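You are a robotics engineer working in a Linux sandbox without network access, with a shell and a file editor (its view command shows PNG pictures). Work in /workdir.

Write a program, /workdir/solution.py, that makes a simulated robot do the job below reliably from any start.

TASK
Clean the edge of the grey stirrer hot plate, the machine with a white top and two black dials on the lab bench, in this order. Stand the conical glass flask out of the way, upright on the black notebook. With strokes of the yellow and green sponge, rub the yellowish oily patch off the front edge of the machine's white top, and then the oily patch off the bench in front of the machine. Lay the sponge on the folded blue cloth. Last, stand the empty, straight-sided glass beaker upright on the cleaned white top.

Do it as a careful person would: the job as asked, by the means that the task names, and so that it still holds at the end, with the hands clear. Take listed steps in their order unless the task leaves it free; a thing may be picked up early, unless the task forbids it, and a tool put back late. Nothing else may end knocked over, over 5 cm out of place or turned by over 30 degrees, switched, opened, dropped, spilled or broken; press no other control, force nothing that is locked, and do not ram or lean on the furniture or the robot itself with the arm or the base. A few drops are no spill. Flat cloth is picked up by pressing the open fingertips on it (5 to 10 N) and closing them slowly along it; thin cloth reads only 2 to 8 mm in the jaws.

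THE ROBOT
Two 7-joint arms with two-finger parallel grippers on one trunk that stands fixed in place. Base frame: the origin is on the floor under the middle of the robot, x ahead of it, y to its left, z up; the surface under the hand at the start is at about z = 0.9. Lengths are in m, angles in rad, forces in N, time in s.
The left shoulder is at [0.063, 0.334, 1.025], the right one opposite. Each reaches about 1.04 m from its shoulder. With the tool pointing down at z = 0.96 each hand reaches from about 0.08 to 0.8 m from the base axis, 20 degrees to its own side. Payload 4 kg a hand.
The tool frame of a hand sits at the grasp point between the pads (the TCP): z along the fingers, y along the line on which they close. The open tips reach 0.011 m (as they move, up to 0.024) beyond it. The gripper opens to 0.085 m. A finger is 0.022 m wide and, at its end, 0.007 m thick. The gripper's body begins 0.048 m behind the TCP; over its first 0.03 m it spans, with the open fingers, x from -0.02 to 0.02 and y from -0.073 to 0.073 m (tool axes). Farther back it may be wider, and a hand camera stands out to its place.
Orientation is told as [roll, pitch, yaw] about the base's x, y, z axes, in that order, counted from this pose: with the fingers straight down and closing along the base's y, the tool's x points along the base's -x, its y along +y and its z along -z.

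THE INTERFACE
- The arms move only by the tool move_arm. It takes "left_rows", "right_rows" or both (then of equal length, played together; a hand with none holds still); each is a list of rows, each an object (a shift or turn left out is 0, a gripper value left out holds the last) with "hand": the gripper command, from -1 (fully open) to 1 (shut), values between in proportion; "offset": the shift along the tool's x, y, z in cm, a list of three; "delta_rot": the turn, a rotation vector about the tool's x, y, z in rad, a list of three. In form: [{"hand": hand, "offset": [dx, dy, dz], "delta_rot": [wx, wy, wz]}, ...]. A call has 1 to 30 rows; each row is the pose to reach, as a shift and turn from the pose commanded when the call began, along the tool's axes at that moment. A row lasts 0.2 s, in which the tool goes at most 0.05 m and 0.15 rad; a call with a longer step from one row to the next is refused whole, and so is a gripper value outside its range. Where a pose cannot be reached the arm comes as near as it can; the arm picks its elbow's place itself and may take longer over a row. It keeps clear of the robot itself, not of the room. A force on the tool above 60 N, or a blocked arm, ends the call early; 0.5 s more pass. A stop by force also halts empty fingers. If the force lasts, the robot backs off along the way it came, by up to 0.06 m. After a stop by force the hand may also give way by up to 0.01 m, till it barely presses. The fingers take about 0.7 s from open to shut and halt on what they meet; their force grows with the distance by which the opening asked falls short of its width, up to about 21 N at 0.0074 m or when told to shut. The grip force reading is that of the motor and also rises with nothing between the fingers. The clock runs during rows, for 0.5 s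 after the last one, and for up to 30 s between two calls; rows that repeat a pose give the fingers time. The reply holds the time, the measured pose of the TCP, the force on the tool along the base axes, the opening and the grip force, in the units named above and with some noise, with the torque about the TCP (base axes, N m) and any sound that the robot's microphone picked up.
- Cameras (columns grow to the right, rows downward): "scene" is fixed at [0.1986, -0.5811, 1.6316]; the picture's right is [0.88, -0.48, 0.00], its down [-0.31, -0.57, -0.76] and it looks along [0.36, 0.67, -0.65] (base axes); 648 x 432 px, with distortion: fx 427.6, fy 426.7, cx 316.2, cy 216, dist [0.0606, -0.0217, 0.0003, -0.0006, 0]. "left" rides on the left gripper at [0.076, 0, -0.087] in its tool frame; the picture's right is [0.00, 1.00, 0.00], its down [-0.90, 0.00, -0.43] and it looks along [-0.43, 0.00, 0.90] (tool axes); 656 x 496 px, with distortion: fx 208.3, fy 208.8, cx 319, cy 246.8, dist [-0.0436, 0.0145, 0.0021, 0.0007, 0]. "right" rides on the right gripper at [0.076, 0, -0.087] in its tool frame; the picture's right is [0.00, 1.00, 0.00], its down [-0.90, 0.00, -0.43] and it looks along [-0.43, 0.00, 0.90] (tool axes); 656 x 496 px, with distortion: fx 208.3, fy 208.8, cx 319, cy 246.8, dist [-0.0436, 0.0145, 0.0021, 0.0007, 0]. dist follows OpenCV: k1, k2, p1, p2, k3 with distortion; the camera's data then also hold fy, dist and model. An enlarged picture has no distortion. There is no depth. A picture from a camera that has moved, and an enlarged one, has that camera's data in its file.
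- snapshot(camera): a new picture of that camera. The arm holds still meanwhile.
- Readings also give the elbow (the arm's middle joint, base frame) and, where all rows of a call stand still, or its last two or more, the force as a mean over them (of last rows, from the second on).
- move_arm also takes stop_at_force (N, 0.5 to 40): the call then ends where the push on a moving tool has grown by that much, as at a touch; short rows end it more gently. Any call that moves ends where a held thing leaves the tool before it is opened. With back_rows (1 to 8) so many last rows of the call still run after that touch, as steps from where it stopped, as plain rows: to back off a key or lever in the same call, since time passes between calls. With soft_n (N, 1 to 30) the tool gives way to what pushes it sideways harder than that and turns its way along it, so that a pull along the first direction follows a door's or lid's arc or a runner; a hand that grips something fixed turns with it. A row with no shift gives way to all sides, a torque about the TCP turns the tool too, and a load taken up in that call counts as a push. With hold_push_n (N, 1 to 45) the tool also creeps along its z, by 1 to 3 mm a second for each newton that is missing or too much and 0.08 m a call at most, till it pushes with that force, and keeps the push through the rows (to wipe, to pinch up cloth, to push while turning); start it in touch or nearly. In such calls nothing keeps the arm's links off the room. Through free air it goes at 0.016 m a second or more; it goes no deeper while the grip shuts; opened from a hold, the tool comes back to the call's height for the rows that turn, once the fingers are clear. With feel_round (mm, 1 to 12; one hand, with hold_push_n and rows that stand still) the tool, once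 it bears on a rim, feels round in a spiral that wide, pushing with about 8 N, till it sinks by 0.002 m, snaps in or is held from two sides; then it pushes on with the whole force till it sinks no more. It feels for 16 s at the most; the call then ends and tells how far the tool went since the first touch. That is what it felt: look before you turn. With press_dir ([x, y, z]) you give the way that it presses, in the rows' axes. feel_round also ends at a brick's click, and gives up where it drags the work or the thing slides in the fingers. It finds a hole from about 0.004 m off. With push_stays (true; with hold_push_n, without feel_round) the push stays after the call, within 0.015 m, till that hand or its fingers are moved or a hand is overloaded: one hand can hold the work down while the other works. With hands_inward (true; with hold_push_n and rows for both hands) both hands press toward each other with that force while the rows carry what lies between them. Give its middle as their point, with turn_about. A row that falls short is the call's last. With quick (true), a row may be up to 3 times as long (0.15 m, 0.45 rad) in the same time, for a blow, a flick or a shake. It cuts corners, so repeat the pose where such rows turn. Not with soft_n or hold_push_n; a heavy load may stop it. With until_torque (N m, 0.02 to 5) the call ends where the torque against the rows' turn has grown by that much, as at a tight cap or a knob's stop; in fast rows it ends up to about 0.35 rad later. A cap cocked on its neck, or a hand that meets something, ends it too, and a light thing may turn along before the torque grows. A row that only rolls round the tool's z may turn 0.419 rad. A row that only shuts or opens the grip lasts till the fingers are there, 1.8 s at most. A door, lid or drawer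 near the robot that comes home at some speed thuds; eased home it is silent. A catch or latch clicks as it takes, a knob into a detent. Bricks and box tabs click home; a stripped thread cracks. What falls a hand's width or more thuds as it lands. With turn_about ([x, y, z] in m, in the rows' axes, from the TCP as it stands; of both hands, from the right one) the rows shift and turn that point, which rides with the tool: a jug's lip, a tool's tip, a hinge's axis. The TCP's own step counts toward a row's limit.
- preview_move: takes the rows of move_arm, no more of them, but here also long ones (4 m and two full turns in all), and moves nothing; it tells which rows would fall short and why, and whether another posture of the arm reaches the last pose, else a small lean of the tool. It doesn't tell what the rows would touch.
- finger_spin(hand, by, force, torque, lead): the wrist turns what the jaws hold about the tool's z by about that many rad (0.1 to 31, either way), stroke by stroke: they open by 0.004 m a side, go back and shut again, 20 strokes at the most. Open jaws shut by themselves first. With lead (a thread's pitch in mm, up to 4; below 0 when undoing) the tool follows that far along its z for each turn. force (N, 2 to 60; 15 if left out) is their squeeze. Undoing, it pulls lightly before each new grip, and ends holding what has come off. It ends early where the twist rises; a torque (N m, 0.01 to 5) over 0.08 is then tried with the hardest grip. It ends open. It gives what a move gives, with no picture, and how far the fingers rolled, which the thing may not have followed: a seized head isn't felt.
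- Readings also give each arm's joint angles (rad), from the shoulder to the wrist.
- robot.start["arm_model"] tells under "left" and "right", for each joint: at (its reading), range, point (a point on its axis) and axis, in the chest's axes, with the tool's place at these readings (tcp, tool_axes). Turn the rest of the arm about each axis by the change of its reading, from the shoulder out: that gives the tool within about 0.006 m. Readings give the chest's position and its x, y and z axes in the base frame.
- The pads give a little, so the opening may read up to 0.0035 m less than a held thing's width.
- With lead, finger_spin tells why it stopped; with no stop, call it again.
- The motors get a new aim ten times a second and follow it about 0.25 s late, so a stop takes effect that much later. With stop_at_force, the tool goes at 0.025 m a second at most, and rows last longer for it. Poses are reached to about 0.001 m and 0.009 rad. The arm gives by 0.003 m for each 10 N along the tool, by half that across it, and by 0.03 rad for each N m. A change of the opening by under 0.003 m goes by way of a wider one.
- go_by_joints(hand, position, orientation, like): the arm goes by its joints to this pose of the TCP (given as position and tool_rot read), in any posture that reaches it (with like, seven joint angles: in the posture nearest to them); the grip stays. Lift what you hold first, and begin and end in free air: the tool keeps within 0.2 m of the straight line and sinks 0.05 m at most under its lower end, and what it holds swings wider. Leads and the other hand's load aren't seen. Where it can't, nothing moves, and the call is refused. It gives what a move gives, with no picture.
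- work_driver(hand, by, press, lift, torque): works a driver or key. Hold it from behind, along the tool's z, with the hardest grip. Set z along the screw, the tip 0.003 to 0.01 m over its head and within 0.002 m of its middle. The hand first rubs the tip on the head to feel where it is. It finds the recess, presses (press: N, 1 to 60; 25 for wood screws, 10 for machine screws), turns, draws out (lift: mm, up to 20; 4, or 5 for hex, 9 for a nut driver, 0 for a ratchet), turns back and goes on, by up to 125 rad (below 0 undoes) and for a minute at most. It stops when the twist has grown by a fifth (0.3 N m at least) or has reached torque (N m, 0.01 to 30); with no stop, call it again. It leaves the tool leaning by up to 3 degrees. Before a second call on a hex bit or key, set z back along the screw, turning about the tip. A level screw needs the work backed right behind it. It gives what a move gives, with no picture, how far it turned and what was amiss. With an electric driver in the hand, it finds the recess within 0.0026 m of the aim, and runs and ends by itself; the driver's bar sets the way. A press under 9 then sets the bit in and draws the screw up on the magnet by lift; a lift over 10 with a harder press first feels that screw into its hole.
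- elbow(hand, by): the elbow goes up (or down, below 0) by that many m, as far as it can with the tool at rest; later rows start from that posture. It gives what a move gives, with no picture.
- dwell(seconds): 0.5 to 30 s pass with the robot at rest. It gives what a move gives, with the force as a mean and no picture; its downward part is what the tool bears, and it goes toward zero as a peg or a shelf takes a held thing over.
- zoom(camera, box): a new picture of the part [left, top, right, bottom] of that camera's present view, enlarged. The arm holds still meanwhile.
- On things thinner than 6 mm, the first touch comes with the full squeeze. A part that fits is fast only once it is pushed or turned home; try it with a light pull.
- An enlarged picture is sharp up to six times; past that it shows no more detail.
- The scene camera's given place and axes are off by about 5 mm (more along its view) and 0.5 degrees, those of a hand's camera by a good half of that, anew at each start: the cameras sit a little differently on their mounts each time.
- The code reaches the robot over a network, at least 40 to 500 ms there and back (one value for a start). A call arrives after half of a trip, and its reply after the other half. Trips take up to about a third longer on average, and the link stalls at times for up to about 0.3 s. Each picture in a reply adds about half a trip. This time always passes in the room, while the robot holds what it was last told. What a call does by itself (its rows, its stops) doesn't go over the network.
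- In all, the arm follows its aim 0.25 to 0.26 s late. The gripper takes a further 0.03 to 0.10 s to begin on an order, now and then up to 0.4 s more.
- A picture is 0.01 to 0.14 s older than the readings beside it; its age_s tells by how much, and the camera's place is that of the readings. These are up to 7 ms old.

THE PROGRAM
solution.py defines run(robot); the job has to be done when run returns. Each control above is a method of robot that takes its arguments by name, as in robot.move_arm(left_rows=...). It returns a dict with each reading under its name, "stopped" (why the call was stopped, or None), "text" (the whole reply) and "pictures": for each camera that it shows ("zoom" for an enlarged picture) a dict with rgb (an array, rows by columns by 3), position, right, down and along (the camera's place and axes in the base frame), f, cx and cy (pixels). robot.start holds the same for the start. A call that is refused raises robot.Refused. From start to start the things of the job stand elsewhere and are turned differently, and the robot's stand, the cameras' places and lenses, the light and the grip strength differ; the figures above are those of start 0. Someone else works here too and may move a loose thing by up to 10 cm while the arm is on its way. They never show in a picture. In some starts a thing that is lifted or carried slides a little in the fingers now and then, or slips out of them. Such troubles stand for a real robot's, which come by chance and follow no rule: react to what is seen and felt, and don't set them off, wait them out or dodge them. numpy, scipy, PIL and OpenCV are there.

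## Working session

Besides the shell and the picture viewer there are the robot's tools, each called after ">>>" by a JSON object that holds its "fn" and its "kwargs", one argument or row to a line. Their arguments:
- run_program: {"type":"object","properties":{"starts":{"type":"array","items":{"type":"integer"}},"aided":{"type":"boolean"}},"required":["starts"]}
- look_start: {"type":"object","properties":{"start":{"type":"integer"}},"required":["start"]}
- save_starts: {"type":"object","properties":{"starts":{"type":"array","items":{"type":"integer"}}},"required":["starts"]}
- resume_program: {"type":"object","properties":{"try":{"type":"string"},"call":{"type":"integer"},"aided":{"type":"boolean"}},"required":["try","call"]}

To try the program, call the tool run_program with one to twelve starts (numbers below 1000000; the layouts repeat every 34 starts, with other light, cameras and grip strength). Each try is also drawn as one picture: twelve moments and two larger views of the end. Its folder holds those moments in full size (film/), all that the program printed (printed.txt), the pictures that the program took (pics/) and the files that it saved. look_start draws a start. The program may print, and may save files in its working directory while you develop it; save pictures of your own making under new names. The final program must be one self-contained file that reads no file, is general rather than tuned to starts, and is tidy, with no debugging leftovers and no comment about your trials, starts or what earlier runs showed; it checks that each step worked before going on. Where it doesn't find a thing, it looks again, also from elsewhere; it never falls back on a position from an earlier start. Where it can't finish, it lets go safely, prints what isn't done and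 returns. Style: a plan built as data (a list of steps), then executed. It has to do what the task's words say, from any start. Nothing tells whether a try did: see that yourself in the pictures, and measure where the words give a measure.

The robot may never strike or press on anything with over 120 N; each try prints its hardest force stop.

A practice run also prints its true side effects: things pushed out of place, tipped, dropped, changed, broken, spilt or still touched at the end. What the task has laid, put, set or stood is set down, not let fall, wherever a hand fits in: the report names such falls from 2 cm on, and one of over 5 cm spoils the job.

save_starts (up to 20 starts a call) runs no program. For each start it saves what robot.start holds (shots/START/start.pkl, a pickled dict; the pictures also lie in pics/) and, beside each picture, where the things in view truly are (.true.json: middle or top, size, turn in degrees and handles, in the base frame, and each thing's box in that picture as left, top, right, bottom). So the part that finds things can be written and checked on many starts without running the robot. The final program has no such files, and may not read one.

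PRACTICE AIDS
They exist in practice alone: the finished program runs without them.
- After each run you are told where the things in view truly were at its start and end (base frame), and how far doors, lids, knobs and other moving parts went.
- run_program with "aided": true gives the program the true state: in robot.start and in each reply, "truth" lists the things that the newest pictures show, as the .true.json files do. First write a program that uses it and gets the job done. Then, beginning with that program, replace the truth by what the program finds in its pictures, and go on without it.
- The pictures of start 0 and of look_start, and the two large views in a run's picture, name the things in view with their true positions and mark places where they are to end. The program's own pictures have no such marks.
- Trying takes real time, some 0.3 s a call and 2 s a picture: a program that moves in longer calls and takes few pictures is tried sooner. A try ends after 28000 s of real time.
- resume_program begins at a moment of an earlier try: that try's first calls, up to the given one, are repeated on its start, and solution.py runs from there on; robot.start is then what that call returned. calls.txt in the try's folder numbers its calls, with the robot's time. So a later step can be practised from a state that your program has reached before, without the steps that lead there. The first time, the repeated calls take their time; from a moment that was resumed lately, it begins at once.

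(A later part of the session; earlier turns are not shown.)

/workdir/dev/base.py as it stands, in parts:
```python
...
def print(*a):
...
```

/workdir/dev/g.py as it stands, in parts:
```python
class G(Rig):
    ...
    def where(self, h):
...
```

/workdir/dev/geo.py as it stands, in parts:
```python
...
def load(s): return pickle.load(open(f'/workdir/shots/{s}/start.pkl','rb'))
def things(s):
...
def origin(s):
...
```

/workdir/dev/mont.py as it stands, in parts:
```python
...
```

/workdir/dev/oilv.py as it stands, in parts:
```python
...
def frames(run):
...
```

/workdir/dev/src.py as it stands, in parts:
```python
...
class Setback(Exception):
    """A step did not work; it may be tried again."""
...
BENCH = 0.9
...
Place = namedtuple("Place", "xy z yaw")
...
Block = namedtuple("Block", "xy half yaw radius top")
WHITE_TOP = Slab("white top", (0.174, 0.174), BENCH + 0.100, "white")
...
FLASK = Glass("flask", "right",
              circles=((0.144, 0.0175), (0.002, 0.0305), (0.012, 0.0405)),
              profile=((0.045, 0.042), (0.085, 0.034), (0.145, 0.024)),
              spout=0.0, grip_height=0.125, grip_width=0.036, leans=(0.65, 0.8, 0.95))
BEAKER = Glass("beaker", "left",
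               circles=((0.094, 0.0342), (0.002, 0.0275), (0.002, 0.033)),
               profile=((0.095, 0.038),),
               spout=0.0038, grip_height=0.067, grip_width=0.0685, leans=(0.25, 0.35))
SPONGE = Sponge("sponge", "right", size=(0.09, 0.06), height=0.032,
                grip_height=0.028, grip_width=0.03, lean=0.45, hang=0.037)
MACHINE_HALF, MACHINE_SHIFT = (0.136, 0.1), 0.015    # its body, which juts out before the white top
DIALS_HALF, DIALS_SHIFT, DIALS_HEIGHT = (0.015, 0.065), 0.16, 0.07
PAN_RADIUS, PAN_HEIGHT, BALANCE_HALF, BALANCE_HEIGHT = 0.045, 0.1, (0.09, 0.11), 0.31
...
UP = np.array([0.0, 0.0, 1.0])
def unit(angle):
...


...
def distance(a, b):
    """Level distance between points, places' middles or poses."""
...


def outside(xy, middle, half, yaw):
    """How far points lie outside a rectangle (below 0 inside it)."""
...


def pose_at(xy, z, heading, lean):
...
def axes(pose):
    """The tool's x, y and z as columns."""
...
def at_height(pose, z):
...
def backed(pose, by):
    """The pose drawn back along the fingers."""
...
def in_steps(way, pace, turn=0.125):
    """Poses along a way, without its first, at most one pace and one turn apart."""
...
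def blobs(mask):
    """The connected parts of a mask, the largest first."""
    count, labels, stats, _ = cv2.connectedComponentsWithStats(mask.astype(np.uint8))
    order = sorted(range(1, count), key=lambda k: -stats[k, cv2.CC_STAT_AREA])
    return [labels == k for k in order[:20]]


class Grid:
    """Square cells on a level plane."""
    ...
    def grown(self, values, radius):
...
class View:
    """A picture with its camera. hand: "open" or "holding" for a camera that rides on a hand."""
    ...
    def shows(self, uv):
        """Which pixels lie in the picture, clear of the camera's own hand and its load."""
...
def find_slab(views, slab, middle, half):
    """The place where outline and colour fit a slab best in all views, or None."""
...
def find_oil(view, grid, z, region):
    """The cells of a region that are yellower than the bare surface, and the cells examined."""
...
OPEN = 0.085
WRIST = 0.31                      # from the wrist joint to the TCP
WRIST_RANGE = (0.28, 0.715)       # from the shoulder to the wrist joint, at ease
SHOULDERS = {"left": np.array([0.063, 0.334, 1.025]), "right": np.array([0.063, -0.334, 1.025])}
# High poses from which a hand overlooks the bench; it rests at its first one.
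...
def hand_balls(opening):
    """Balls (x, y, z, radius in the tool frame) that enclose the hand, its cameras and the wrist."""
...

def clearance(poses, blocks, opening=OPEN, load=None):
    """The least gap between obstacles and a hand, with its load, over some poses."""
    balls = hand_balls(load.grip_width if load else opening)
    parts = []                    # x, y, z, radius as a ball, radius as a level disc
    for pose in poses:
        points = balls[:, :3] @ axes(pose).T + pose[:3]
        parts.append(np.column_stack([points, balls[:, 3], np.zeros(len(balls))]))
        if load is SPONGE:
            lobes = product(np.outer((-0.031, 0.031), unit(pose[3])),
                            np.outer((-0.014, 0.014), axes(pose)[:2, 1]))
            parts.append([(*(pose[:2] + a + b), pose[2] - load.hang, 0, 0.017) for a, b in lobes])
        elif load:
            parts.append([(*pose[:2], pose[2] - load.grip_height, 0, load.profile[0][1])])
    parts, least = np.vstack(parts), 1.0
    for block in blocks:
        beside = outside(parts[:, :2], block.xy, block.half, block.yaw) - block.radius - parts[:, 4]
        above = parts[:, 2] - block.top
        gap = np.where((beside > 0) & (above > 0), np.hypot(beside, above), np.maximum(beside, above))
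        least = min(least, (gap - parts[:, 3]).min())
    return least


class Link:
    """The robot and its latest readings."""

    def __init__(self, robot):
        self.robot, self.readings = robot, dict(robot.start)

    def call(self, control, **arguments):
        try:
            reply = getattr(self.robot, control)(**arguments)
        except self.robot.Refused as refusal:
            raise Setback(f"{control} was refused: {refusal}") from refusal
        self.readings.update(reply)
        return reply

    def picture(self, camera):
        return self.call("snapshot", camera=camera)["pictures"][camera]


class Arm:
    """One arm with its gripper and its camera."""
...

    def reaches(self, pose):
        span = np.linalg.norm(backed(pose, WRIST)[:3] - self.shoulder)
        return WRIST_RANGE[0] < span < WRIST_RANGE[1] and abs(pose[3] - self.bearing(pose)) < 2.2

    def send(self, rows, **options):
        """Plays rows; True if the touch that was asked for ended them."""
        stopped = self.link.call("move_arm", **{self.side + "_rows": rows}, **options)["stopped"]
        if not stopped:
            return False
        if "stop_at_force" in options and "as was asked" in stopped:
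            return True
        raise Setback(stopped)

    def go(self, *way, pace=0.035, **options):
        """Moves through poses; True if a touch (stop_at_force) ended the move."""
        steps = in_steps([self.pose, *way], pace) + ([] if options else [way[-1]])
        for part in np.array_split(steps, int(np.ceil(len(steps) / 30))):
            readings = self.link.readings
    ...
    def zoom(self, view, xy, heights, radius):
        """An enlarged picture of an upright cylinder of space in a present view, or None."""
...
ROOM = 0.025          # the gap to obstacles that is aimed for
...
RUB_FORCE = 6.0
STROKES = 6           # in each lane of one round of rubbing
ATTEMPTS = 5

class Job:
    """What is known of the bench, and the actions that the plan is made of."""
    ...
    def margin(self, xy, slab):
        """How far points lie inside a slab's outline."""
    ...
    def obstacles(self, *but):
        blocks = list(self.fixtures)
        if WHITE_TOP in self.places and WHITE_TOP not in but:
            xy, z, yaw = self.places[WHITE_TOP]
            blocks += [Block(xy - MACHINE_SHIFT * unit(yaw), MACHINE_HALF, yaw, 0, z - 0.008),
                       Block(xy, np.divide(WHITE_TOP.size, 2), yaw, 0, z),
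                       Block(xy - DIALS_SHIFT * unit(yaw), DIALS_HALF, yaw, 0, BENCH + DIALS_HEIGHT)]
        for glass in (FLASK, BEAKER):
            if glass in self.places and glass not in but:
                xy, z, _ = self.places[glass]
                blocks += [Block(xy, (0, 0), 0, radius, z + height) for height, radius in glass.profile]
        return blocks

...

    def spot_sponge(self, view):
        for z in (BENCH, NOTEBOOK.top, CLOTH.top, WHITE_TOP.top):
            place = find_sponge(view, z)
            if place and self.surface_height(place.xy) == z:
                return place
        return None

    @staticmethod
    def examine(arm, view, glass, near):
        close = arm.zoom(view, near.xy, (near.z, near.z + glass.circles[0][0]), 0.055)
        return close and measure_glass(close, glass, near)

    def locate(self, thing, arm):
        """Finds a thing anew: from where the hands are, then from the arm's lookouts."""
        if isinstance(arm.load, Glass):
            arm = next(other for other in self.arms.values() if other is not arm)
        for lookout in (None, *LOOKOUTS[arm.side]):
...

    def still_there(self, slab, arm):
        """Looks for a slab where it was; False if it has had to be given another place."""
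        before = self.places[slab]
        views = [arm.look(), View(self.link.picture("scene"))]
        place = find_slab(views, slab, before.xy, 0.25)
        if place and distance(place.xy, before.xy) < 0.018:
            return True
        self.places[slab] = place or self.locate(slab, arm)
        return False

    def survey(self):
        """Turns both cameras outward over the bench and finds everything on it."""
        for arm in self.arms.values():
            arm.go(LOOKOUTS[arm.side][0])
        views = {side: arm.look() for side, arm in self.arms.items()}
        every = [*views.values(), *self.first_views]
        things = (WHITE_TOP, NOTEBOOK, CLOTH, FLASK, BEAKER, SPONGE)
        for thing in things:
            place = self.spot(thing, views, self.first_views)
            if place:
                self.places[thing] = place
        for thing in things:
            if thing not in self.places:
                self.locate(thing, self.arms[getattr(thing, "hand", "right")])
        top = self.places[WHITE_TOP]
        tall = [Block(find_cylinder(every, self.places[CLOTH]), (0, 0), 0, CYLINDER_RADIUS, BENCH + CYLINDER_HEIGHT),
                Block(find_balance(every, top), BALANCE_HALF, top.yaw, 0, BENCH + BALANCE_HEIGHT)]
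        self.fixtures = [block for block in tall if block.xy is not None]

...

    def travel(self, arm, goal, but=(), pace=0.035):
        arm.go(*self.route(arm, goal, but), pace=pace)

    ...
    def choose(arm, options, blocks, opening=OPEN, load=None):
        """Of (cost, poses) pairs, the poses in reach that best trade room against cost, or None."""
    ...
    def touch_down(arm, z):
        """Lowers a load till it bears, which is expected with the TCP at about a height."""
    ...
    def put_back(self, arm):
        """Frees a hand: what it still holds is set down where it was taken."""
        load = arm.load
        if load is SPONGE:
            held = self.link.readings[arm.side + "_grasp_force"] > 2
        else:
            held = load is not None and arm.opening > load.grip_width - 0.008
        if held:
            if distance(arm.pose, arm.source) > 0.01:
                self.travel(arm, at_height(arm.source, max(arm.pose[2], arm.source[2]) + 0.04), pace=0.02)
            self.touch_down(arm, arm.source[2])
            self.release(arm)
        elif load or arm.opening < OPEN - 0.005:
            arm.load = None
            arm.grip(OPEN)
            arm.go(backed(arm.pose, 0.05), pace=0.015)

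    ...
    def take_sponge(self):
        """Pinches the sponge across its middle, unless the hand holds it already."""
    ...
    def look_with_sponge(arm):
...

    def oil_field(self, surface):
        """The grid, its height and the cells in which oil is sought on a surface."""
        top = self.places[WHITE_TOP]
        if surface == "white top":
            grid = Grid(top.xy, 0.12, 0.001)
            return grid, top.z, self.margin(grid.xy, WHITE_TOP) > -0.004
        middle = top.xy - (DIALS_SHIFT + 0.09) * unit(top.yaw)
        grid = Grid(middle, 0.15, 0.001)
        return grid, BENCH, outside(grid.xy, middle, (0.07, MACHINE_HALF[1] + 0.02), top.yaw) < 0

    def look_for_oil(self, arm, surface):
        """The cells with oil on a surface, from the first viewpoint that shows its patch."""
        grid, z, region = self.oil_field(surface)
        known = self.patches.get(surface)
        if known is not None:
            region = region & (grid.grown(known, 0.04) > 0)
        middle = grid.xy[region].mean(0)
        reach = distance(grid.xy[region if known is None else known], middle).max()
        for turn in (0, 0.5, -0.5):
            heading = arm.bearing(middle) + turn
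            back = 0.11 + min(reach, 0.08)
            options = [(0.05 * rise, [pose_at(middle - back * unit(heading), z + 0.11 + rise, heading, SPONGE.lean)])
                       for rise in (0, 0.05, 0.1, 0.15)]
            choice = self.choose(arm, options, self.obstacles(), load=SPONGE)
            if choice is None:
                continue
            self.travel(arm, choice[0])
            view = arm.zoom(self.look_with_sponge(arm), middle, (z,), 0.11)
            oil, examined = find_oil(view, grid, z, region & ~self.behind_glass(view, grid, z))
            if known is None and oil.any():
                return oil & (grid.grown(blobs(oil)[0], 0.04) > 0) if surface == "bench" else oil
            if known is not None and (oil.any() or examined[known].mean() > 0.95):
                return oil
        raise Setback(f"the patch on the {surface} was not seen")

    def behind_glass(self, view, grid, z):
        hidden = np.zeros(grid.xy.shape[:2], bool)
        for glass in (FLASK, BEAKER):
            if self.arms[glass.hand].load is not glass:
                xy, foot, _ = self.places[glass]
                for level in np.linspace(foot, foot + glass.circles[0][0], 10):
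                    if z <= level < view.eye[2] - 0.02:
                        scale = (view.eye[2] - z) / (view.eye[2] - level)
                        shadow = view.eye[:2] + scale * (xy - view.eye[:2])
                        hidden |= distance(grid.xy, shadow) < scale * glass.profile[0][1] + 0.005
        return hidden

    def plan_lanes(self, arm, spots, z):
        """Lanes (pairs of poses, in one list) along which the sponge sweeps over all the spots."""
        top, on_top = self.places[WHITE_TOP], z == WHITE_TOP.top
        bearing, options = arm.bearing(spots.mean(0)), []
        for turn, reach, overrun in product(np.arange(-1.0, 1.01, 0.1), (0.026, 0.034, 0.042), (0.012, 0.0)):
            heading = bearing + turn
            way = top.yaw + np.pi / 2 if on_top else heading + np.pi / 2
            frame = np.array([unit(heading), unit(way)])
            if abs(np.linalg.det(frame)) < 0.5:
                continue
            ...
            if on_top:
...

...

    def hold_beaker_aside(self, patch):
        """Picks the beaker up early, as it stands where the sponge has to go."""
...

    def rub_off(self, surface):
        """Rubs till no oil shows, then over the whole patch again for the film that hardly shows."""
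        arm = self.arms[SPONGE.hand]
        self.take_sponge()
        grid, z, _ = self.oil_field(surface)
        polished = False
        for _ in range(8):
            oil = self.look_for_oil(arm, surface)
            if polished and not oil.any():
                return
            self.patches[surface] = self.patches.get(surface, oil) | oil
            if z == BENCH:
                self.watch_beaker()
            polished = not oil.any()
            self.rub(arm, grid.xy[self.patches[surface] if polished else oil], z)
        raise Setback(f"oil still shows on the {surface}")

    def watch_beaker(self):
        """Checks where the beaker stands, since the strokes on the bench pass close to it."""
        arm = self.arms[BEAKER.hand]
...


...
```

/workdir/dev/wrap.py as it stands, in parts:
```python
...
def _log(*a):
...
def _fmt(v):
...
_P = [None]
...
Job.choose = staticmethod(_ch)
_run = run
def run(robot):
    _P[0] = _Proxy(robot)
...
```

View /workdir/dev/m1.png

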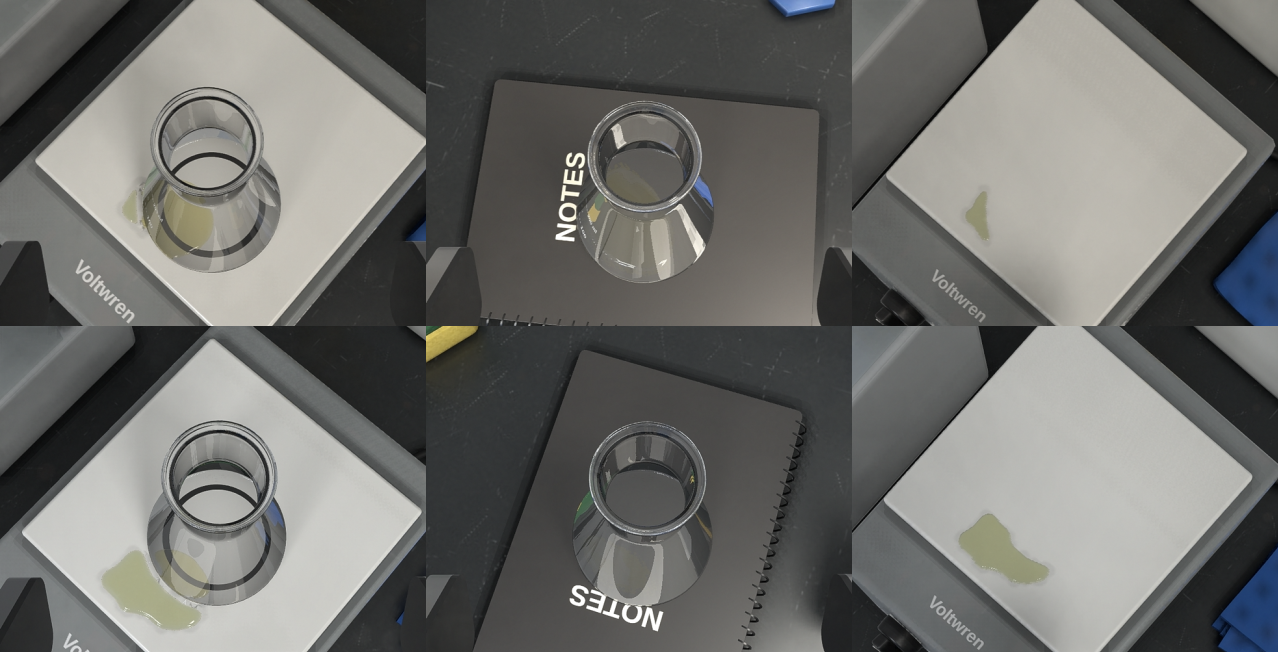

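```bash
cd /workdir/dev; cat > ed.py <<'E'
class Ed:
    def __init__(s,f='src.py'): s.f=f; s.t=open(f).read()
    def rep(s,a,b):
        assert s.t.count(a)==1,(s.t.count(a),a); s.t=s.t.replace(a,b)
    def between(s,a,b,new):
        assert s.t.count(a)==1,(s.t.count(a),a); i=s.t.index(a); j=s.t.index(b,i+1); s.t=s.t[:i]+new+s.t[j:]
    def save(s):
        open(s.f,'w').write(s.t); compile(s.t,s.f,'exec')
        open('../solution.py','w').write(open('src.py').read()+open('wrap.py').read())
E
python3 - <<'E'
from ed import Ed
e=Ed()
e.between("def clearance(","class Link:",'''def clearance(poses, blocks, opening=OPEN, load=None, shifts=(0.0, 0.0)):
    """The least gap between obstacles and a hand with its load over some poses, for each level
    shift of them."""
    balls = hand_balls(load.grip_width if load else opening)
    parts = []                    # x, y, z, radius as a ball, radius as a level disc
    for pose in poses:
        points = balls[:, :3] @ axes(pose).T + pose[:3]
        parts.append(np.column_stack([points, balls[:, 3], np.zeros(len(balls))]))
        if load is SPONGE:
            lobes = product(np.outer((-0.031, 0.031), unit(pose[3])),
                            np.outer((-0.014, 0.014), axes(pose)[:2, 1]))
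            parts.append([(*(pose[:2] + a + b), pose[2] - load.hang, 0, 0.017) for a, b in lobes])
        elif load:
            parts.append([(*pose[:2], pose[2] - load.grip_height, 0, load.profile[0][1])])
    parts, least = np.vstack(parts), np.ones(np.shape(shifts)[:-1])
    xy = parts[:, :2] + np.expand_dims(shifts, -2)
    for block in blocks:
        beside = outside(xy, block.xy, block.half, block.yaw) - block.radius - parts[:, 4]
        above = parts[:, 2] - block.top
        gap = np.where((beside > 0) & (above > 0), np.hypot(beside, above), np.maximum(beside, above))
        least = np.minimum(least, (gap - parts[:, 3]).min(-1))
    return least


''')
e.rep('''WRIST = 0.31                      # from the wrist joint to the TCP
WRIST_RANGE = (0.28, 0.715)       # from the shoulder to the wrist joint, at ease
''','''UPPER_ARM, FOREARM = 0.421, 0.314
WRIST = 0.31                      # from the wrist joint to the TCP
WRIST_RANGE = (0.28, 0.715)       # from the shoulder to the wrist joint, at ease
WRIST_BEND = 1.98
''')
e.between("    def reaches(self","    def send(",'''    def reaches(self, pose):
        """Whether the arm takes a pose at ease, with its elbow up."""
        wrist = backed(pose, WRIST)[:3]
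        span = np.linalg.norm(wrist - self.shoulder)
        if not WRIST_RANGE[0] < span < WRIST_RANGE[1] or abs(pose[3] - self.bearing(pose)) > 2.2:
            return False
        slope = (np.arcsin((wrist[2] - self.shoulder[2]) / span)
                 - np.arccos((span ** 2 + FOREARM ** 2 - UPPER_ARM ** 2) / (2 * span * FOREARM)))
        forearm = np.append(np.cos(slope) * unit(self.bearing(wrist)), np.sin(slope))
        return forearm @ axes(pose)[:, 2] > np.cos(WRIST_BEND)

    def raised(self, pose, z):
        """A pose raised toward a height, as far as the arm reaches."""
        higher = (at_height(pose, level) for level in np.arange(z, pose[2], -0.02))
        return next(filter(self.reaches, higher), pose)

''')
e.rep("""            if glass in self.places and glass not in but:
""","""            if glass in self.places and glass not in (*but, self.arms[glass.hand].load):
""")
e.between("    def travel(self","    @staticmethod\n    def choose",'''    def travel(self, arm, goal, pace=0.035):
        arm.go(*self.route(arm, goal), pace=pace)

    def route(self, arm, goal):
        """The lowest and straightest way to a pose that keeps clear of the obstacles."""
        start, blocks = arm.pose, self.obstacles()
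        wanted = min(ROOM, clearance([start, goal], blocks, arm.opening, arm.load)) - 0.003
        halfway, options = (start + goal) / 2, []
        corners = (halfway, (start[0], goal[1]), (goal[0], start[1]))
        for rise, corner in product((0, 0.04, 0.08, 0.13, 0.18), corners):
            z = max(start[2], goal[2]) + rise
            way = [arm.raised(pose, z) for pose in (start, pose_at(corner, *halfway[2:]), goal)] + [goal]
            if options and not arm.reaches(way[1]):
                continue
            room = clearance(in_steps([start, *way], 0.015), blocks, arm.opening, arm.load)
            if room >= wanted:
                return way
            options.append((room, way))
        return max(options, key=lambda option: option[0])[1]

''')
e.rep('''            if distance(arm.pose, arm.source) > 0.01:
                self.travel(arm, at_height(arm.source, max(arm.pose[2], arm.source[2]) + 0.04), pace=0.02)
''','''            above = at_height(arm.source, arm.source[2] + 0.06)
            if distance(arm.pose, above) > 0.01 or arm.pose[2] > above[2]:
                self.travel(arm, above, pace=0.015)
''')
e.between("    def still_there(","    def survey(",'''    def still_there(self, slab, arm):
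        """Looks for a slab where it was; False if it has had to be given another place."""
        before = self.places[slab]
        for look in (arm.look, lambda: View(self.link.picture("scene"))):
            place = find_slab([look()], slab, before.xy, 0.25)
            if place and distance(place.xy, before.xy) < 0.025:
                return True
        self.locate(slab, arm)
        return False

''')
e.between("    def oil_field(","    def behind_glass(",'''    def oil_field(self, surface):
        """The grid, its height and the cells in which oil is sought on a surface."""
        top = self.places[WHITE_TOP]
        if surface == "white top":
            grid = Grid(top.xy, 0.12, 0.001)
            return grid, top.z, self.margin(grid.xy, WHITE_TOP) > -0.004
        middle = top.xy - (DIALS_SHIFT + 0.09) * unit(top.yaw)
        grid = Grid(middle, 0.15, 0.001)
        return grid, BENCH, outside(grid.xy, middle, (0.07, MACHINE_HALF[1] + 0.02), top.yaw) < 0

    def front_strip(self, grid):
        """The cells along the white top's front edge."""
        xy, _, yaw = self.places[WHITE_TOP]
        half = WHITE_TOP.size[0] / 2
        return outside(grid.xy, xy - (half - 0.04) * unit(yaw), (0.028, half - 0.04), yaw) < 0

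    def look_for_oil(self, arm, surface):
        """The cells with oil on a surface, from the first viewpoint that shows its patch."""
        grid, z, region = self.oil_field(surface)
        known = self.patches[surface]
        if known.any():
            region = region & (grid.grown(known, 0.04) > 0)
        middle = grid.xy[region].mean(0)
        for turn in (0, 0.5, -0.5):
            heading = arm.bearing(middle) + turn
            viewpoint = pose_at(middle - 0.18 * unit(heading), z + 0.11, heading, SPONGE.lean)
            options = [(0.05 * rise, [at_height(viewpoint, viewpoint[2] + rise)]) for rise in (0, 0.05, 0.1, 0.15)]
            choice = self.choose(arm, options, self.obstacles(), load=SPONGE)
            if choice is None:
                continue
            self.travel(arm, choice[0])
            view = arm.zoom(self.look_with_sponge(arm), middle, (z,), 0.11)
            oil, examined = find_oil(view, grid, z, region & ~self.behind_glass(view, grid, z))
            if oil.any():
                return oil if known.any() else oil & (grid.grown(blobs(oil)[0], 0.04) > 0)
            if known.any() and examined[known].mean() > 0.95:
                return oil
        raise Setback(f"the patch on the {surface} was not seen")

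''')
e.between("    def plan_lanes(","    def hold_beaker_aside(",'''    def free_lanes(self, arm, spots, z, heading, room):
        """Yields the ends of lanes across a heading that have room around them, and for each spot
        how much of the sponge's width passes over it there (0 to 1)."""
        middle, frame = spots.mean(0), np.array([unit(heading), unit(heading + np.pi / 2)])
        along, across = ((spots - middle) @ frame.T).T
        lattice = Grid((0, 0), distance(spots, middle).max() + SWEEP[1], 0.003).xy
        pose, shifts = pose_at(middle, z + SPONGE.grip_height, heading, SPONGE.lean), lattice @ frame
        if z == WHITE_TOP.top:
            free = clearance([pose], self.obstacles(WHITE_TOP), load=SPONGE, shifts=shifts) > room
            free &= self.margin(middle + shifts, WHITE_TOP) > 0.022
        else:
            free = clearance([pose], self.obstacles(), load=SPONGE, shifts=shifts) > room
        for row, clear in zip(lattice, free):
            under = np.clip((SWEEP[0] - np.abs(along - row[0, 0])) / 0.015, 0, 1)
            useful = (np.abs(row[:, 1:] - across[under > 0]) < SWEEP[1]).any(1)
            for stretch in blobs([clear & useful])[:1]:
                first, last = row[stretch[0]][[0, -1]]
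                swept = np.minimum(across + SWEEP[1], last[1]) - np.maximum(across - SWEEP[1], first[1])
                ends = [pose_at(middle + end @ frame, *pose[2:]) for end in (first, last)]
                if last[1] - first[1] > 0.03 and all(map(arm.reaches, ends)):
                    yield ends, under * np.maximum(swept, 0) / (2 * SWEEP[1])

    def plan_lanes(self, arm, spots, z):
        """A few lanes in which the sponge passes over all the spots, as roomy as can be, or None."""
        spots = spots[::len(spots) // 400 + 1]
        bearing = arm.bearing(spots.mean(0))
        for room in (ROOM, 0.018, 0.012, 0.007):
            options = [(1 - 0.05 * abs(turn), ends, share) for turn in np.arange(-1.2, 1.21, 0.2)
                       for ends, share in self.free_lanes(arm, spots, z, bearing + turn, room)]
            lanes, lacking = [], np.full(len(spots), 0.9)
            while options and len(lanes) < 4:
                _, ends, share = max(options, key=lambda lane: lane[0] * lacking @ np.minimum(lane[2], lacking))
                lanes.append(ends)
                lacking = np.maximum(lacking - share, 0)
                if lacking.max() < 0.35:
                    return lanes
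        return None

    def rub(self, arm, spots, z):
        """One round of strokes to and fro over some spots, at a steady push."""
        lanes = self.plan_lanes(arm, spots, z)
        if lanes is None and z == BENCH and self.arms[BEAKER.hand].load is None:
            self.hold_beaker_aside(spots.mean(0))
            lanes = self.plan_lanes(arm, spots, z)
        if lanes is None:
            raise Setback("there is no room for the strokes")
        for ends in lanes:
            above = at_height(np.mean(ends, 0), z + SPONGE.hang + 0.02)
            self.travel(arm, above)
            touched = self.touch_down(arm, z + SPONGE.hang)
            for _ in range(STROKES // 2 if touched else 0):
                arm.go(*(at_height(end, arm.pose[2]) for end in (*ends, above)), pace=0.01,
                       hold_push_n=RUB_FORCE, press_dir=(-UP @ axes(above)).tolist())
            arm.go(above, pace=0.012)
            if not touched:
                raise Setback("the sponge did not meet the surface")

''')
e.between("    def rub_off(","    def watch_beaker(",'''    def rub_off(self, surface):
        """Rubs till no oil shows, then over the whole patch again for the film that hardly shows."""
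        arm = self.arms[SPONGE.hand]
        self.take_sponge()
        grid, z, region = self.oil_field(surface)
        patch = self.patches.setdefault(surface, region & self.front_strip(grid))
        polished = False
        for _ in range(8):
            oil = self.look_for_oil(arm, surface)
            if polished and not oil.any():
                return
            patch |= oil
            if z == BENCH:
                self.watch_beaker()
            polished = not oil.any()
            self.rub(arm, grid.xy[patch], z)
        raise Setback(f"oil still shows on the {surface}")

''')
e.rep("cv2.connectedComponentsWithStats(mask.astype(np.uint8))","cv2.connectedComponentsWithStats(np.uint8(mask))")
e.rep("STROKES = 6           # in each lane of one round of rubbing\n","STROKES = 8           # in each lane of one round of rubbing\nSWEEP = (0.045, 0.015)    # half the length and half the width of the pinched sponge's sole\n")
e.save()
w=Ed('wrap.py')
w.rep("_run = run\n",'''_pl = Job.plan_lanes
def _plan(self, arm, spots, z):
    c = _pl(self, arm, spots, z)
    _pickle.dump((spots, z, {k.name: tuple(v) for k, v in self.places.items()}, [tuple(b) for b in self.fixtures]), open("lanes_%03d.pkl" % _P[0].n, "wb"))
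    _log("    > lanes", _fmt(c), c and "room %.4f" % clearance(sum(c, []), self.obstacles(*([WHITE_TOP] if z > 0.95 else [])), load=SPONGE)); return c
Job.plan_lanes = _plan
_run = run
''')
w.save()
E
cat > e7.py <<'E'
from oilv import *
from geo import things,origin
import time
np.set_printoptions(precision=3,suppress=True,linewidth=200)
n,v,(grid,z,region)=list(frames('008_start2'))[3]
oil,_=find_oil(v,grid,z,region);big=grid.xy[oil]-origin(2)[:2]
n,v,(grid,z,region)=list(frames('008_start3'))[3]
oil,_=find_oil(v,grid,z,region);small=grid.xy[oil]-origin(3)[:2]
for s in range(24):
    T=things(s);o=origin(s)[:2]
    j=Job.__new__(Job);j.arms={k:Arm(None,k) for k in SHOULDERS}
    j.places={WHITE_TOP:Place(o,1.0,0),FLASK:Place(np.array(T['notebook']['centre'][:2]),0.913,0),BEAKER:Place(np.array(T['lab beaker']['centre'][:2]),0.9,0)}
    j.fixtures=[Block(o+(-0.06,0.27),BALANCE_HALF,0,0,1.21)]
    print(s,j.places[BEAKER].xy-o,end=' ')
    g,_,_=j.oil_field('white top')
    for sp,z in((small+o,.9),(big+o,.9),(g.xy[j.front_strip(g)],1.0)):
        t=time.time();c=j.plan_lanes(j.arms['right'],sp,z)
        print('|',c and [(round(a[3],1).item(),round(distance(a,b),3).item()) for a,b in c],c and '%.3f'%clearance(sum(c,[]),j.obstacles(*([WHITE_TOP] if z>.95 else [])),load=SPONGE),'%.1fs'%(time.time()-t),end=' ')
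    print()
E
python3 e7.py
```

```text
0 [-0.288  0.176] | [(-0.0, 0.09)] 0.028 0.3s | [(-0.0, 0.099), (-0.0, 0.078), (-0.0, 0.078)] 0.025 0.3s | [(0.2, 0.126), (0.8, 0.102)] 0.037 0.3s 
1 [-0.292  0.091] | [(0.7, 0.054), (0.7, 0.045), (0.5, 0.054)] 0.018 0.5s | [(0.7, 0.066), (0.5, 0.063), (0.7, 0.063)] 0.012 1.0s | [(0.3, 0.126), (0.3, 0.117)] 0.041 0.4s 
2 [-0.236  0.097] | [(0.2, 0.063), (1.0, 0.048), (0.2, 0.048)] 0.025 0.3s | [(0.2, 0.075), (1.0, 0.051), (0.0, 0.051)] 0.018 0.7s | [(0.2, 0.126)] 0.036 0.4s 
3 [-0.288  0.176] | [(-0.0, 0.09)] 0.028 0.3s | [(-0.0, 0.099), (-0.0, 0.078), (-0.0, 0.078)] 0.025 0.4s | [(0.2, 0.126), (0.8, 0.102)] 0.037 0.4s 
4 [-0.286  0.082] | [(1.1, 0.054), (0.7, 0.042), (0.7, 0.045)] 0.012 0.8s | [(0.5, 0.078), (0.7, 0.057)] 0.007 1.3s | [(0.1, 0.126)] 0.034 0.4s 
5 [-0.222  0.092] | [(0.1, 0.06), (1.1, 0.042), (0.3, 0.036)] 0.025 0.3s | [(0.3, 0.072), (1.1, 0.048), (0.1, 0.03)] 0.018 0.7s | [(0.2, 0.126), (0.2, 0.126)] 0.039 0.4s 
6 [-0.288  0.176] | [(0.0, 0.09)] 0.028 0.3s | [(0.0, 0.099), (0.0, 0.099)] 0.026 0.3s | [(0.2, 0.126)] 0.036 0.4s 
7 [-0.288  0.176] | [(0.0, 0.09)] 0.028 0.3s | [(0.0, 0.099), (0.0, 0.099)] 0.026 0.3s | [(0.2, 0.126)] 0.036 0.4s 
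8 [-0.298  0.083] | [(0.7, 0.045), (0.7, 0.045), (0.7, 0.06), (0.9, 0.033)] 0.018 0.5s | [(0.7, 0.063), (0.7, 0.051), (0.3, 0.048), (0.7, 0.045)] 0.012 1.0s | [(0.3, 0.108), (0.7, 0.117), (0.7, 0.039)] 0.054 0.3s 
9 [-0.249  0.099] | [(0.3, 0.057), (1.1, 0.036), (0.3, 0.057)] 0.025 0.3s | [(0.3, 0.075), (1.1, 0.054), (0.1, 0.051), (0.5, 0.042)] 0.018 0.7s | [(0.2, 0.126), (0.2, 0.126)] 0.039 0.4s 
10 [-0.234  0.095] | [(0.2, 0.06), (1.0, 0.051), (1.0, 0.051)] 0.026 0.3s | [(0.2, 0.075), (1.0, 0.042), (0.2, 0.066), (0.2, 0.033)] 0.018 0.6s | [(0.1, 0.12)] 0.036 0.4s 
11 [-0.288  0.176] | [(0.1, 0.09)] 0.026 0.3s | [(0.1, 0.099), (0.1, 0.081)] 0.018 0.7s | [(0.3, 0.108), (0.7, 0.117), (0.7, 0.039)] 0.054 0.3s 
12 [-0.225  0.096] | [(0.1, 0.063), (1.1, 0.042), (0.3, 0.051)] 0.025 0.3s | [(0.3, 0.069), (0.7, 0.066), (0.1, 0.066), (0.7, 0.051)] 0.018 0.6s | [(0.3, 0.126), (0.3, 0.117)] 0.041 0.4s 
13 [-0.254  0.093] | [(0.3, 0.066), (1.1, 0.048), (0.7, 0.042)] 0.018 0.5s | [(0.3, 0.075), (0.9, 0.054), (0.3, 0.045), (0.9, 0.045)] 0.012 0.9s | [(0.3, 0.126), (0.3, 0.117)] 0.041 0.4s 
14 [-0.277  0.105] | [(0.5, 0.063), (0.5, 0.039), (0.3, 0.039)] 0.025 0.3s | [(0.3, 0.078), (0.5, 0.057), (0.1, 0.054)] 0.018 0.6s | [(0.1, 0.126)] 0.034 0.4s 
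15 [-0.288  0.176] | [(0.1, 0.09)] 0.028 0.3s | [(0.1, 0.099), (0.1, 0.075)] 0.018 0.7s | [(0.1, 0.126)] 0.034 0.4s 
16 [-0.288  0.176] | [(0.2, 0.09)] 0.026 0.3s | [(-0.0, 0.099), (-0.0, 0.051), (-0.0, 0.051)] 0.025 0.3s | [(0.1, 0.12)] 0.036 0.4s 
17 [-0.266  0.106] | [(0.3, 0.06), (0.3, 0.048)] 0.025 0.3s | [(0.3, 0.075), (0.3, 0.06), (0.1, 0.033)] 0.018 0.7s | [(0.1, 0.126)] 0.034 0.4s 
18 [-0.255  0.102] | [(0.4, 0.051), (0.4, 0.051), (0.4, 0.033)] 0.025 0.3s | [(0.4, 0.063), (0.4, 0.063), (0.0, 0.048)] 0.019 0.7s | [(0.2, 0.126)] 0.036 0.4s 
19 [-0.29   0.099] | [(0.5, 0.069), (0.5, 0.045)] 0.018 0.5s | [(0.5, 0.066), (0.1, 0.048), (0.5, 0.042), (0.1, 0.048)] 0.018 0.6s | [(0.1, 0.126)] 0.034 0.4s 
20 [-0.231  0.09 ] | [(0.7, 0.06), (1.1, 0.048), (0.3, 0.033), (1.1, 0.048)] 0.025 0.3s | [(0.3, 0.072), (1.1, 0.057), (0.5, 0.042)] 0.013 1.0s | [(0.2, 0.126), (0.2, 0.126)] 0.039 0.4s 
21 [-0.288  0.176] | [(-0.0, 0.09)] 0.028 0.3s | [(-0.0, 0.099), (-0.0, 0.078), (-0.0, 0.078)] 0.025 0.3s | [(0.2, 0.126), (0.8, 0.102)] 0.037 0.3s 
22 [-0.288  0.176] | [(0.1, 0.09)] 0.026 0.3s | [(0.1, 0.099), (0.1, 0.099), (0.1, 0.099), (0.1, 0.099)] 0.027 0.3s | [(0.3, 0.126), (0.1, 0.12)] 0.035 0.4s 
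23 [-0.22   0.094] | [(0.1, 0.06), (0.9, 0.045)] 0.026 0.3s | [(0.1, 0.072), (0.9, 0.054), (0.1, 0.054)] 0.018 0.7s | [(0.3, 0.108), (0.7, 0.117), (0.7, 0.039)] 0.054 0.3s 
```

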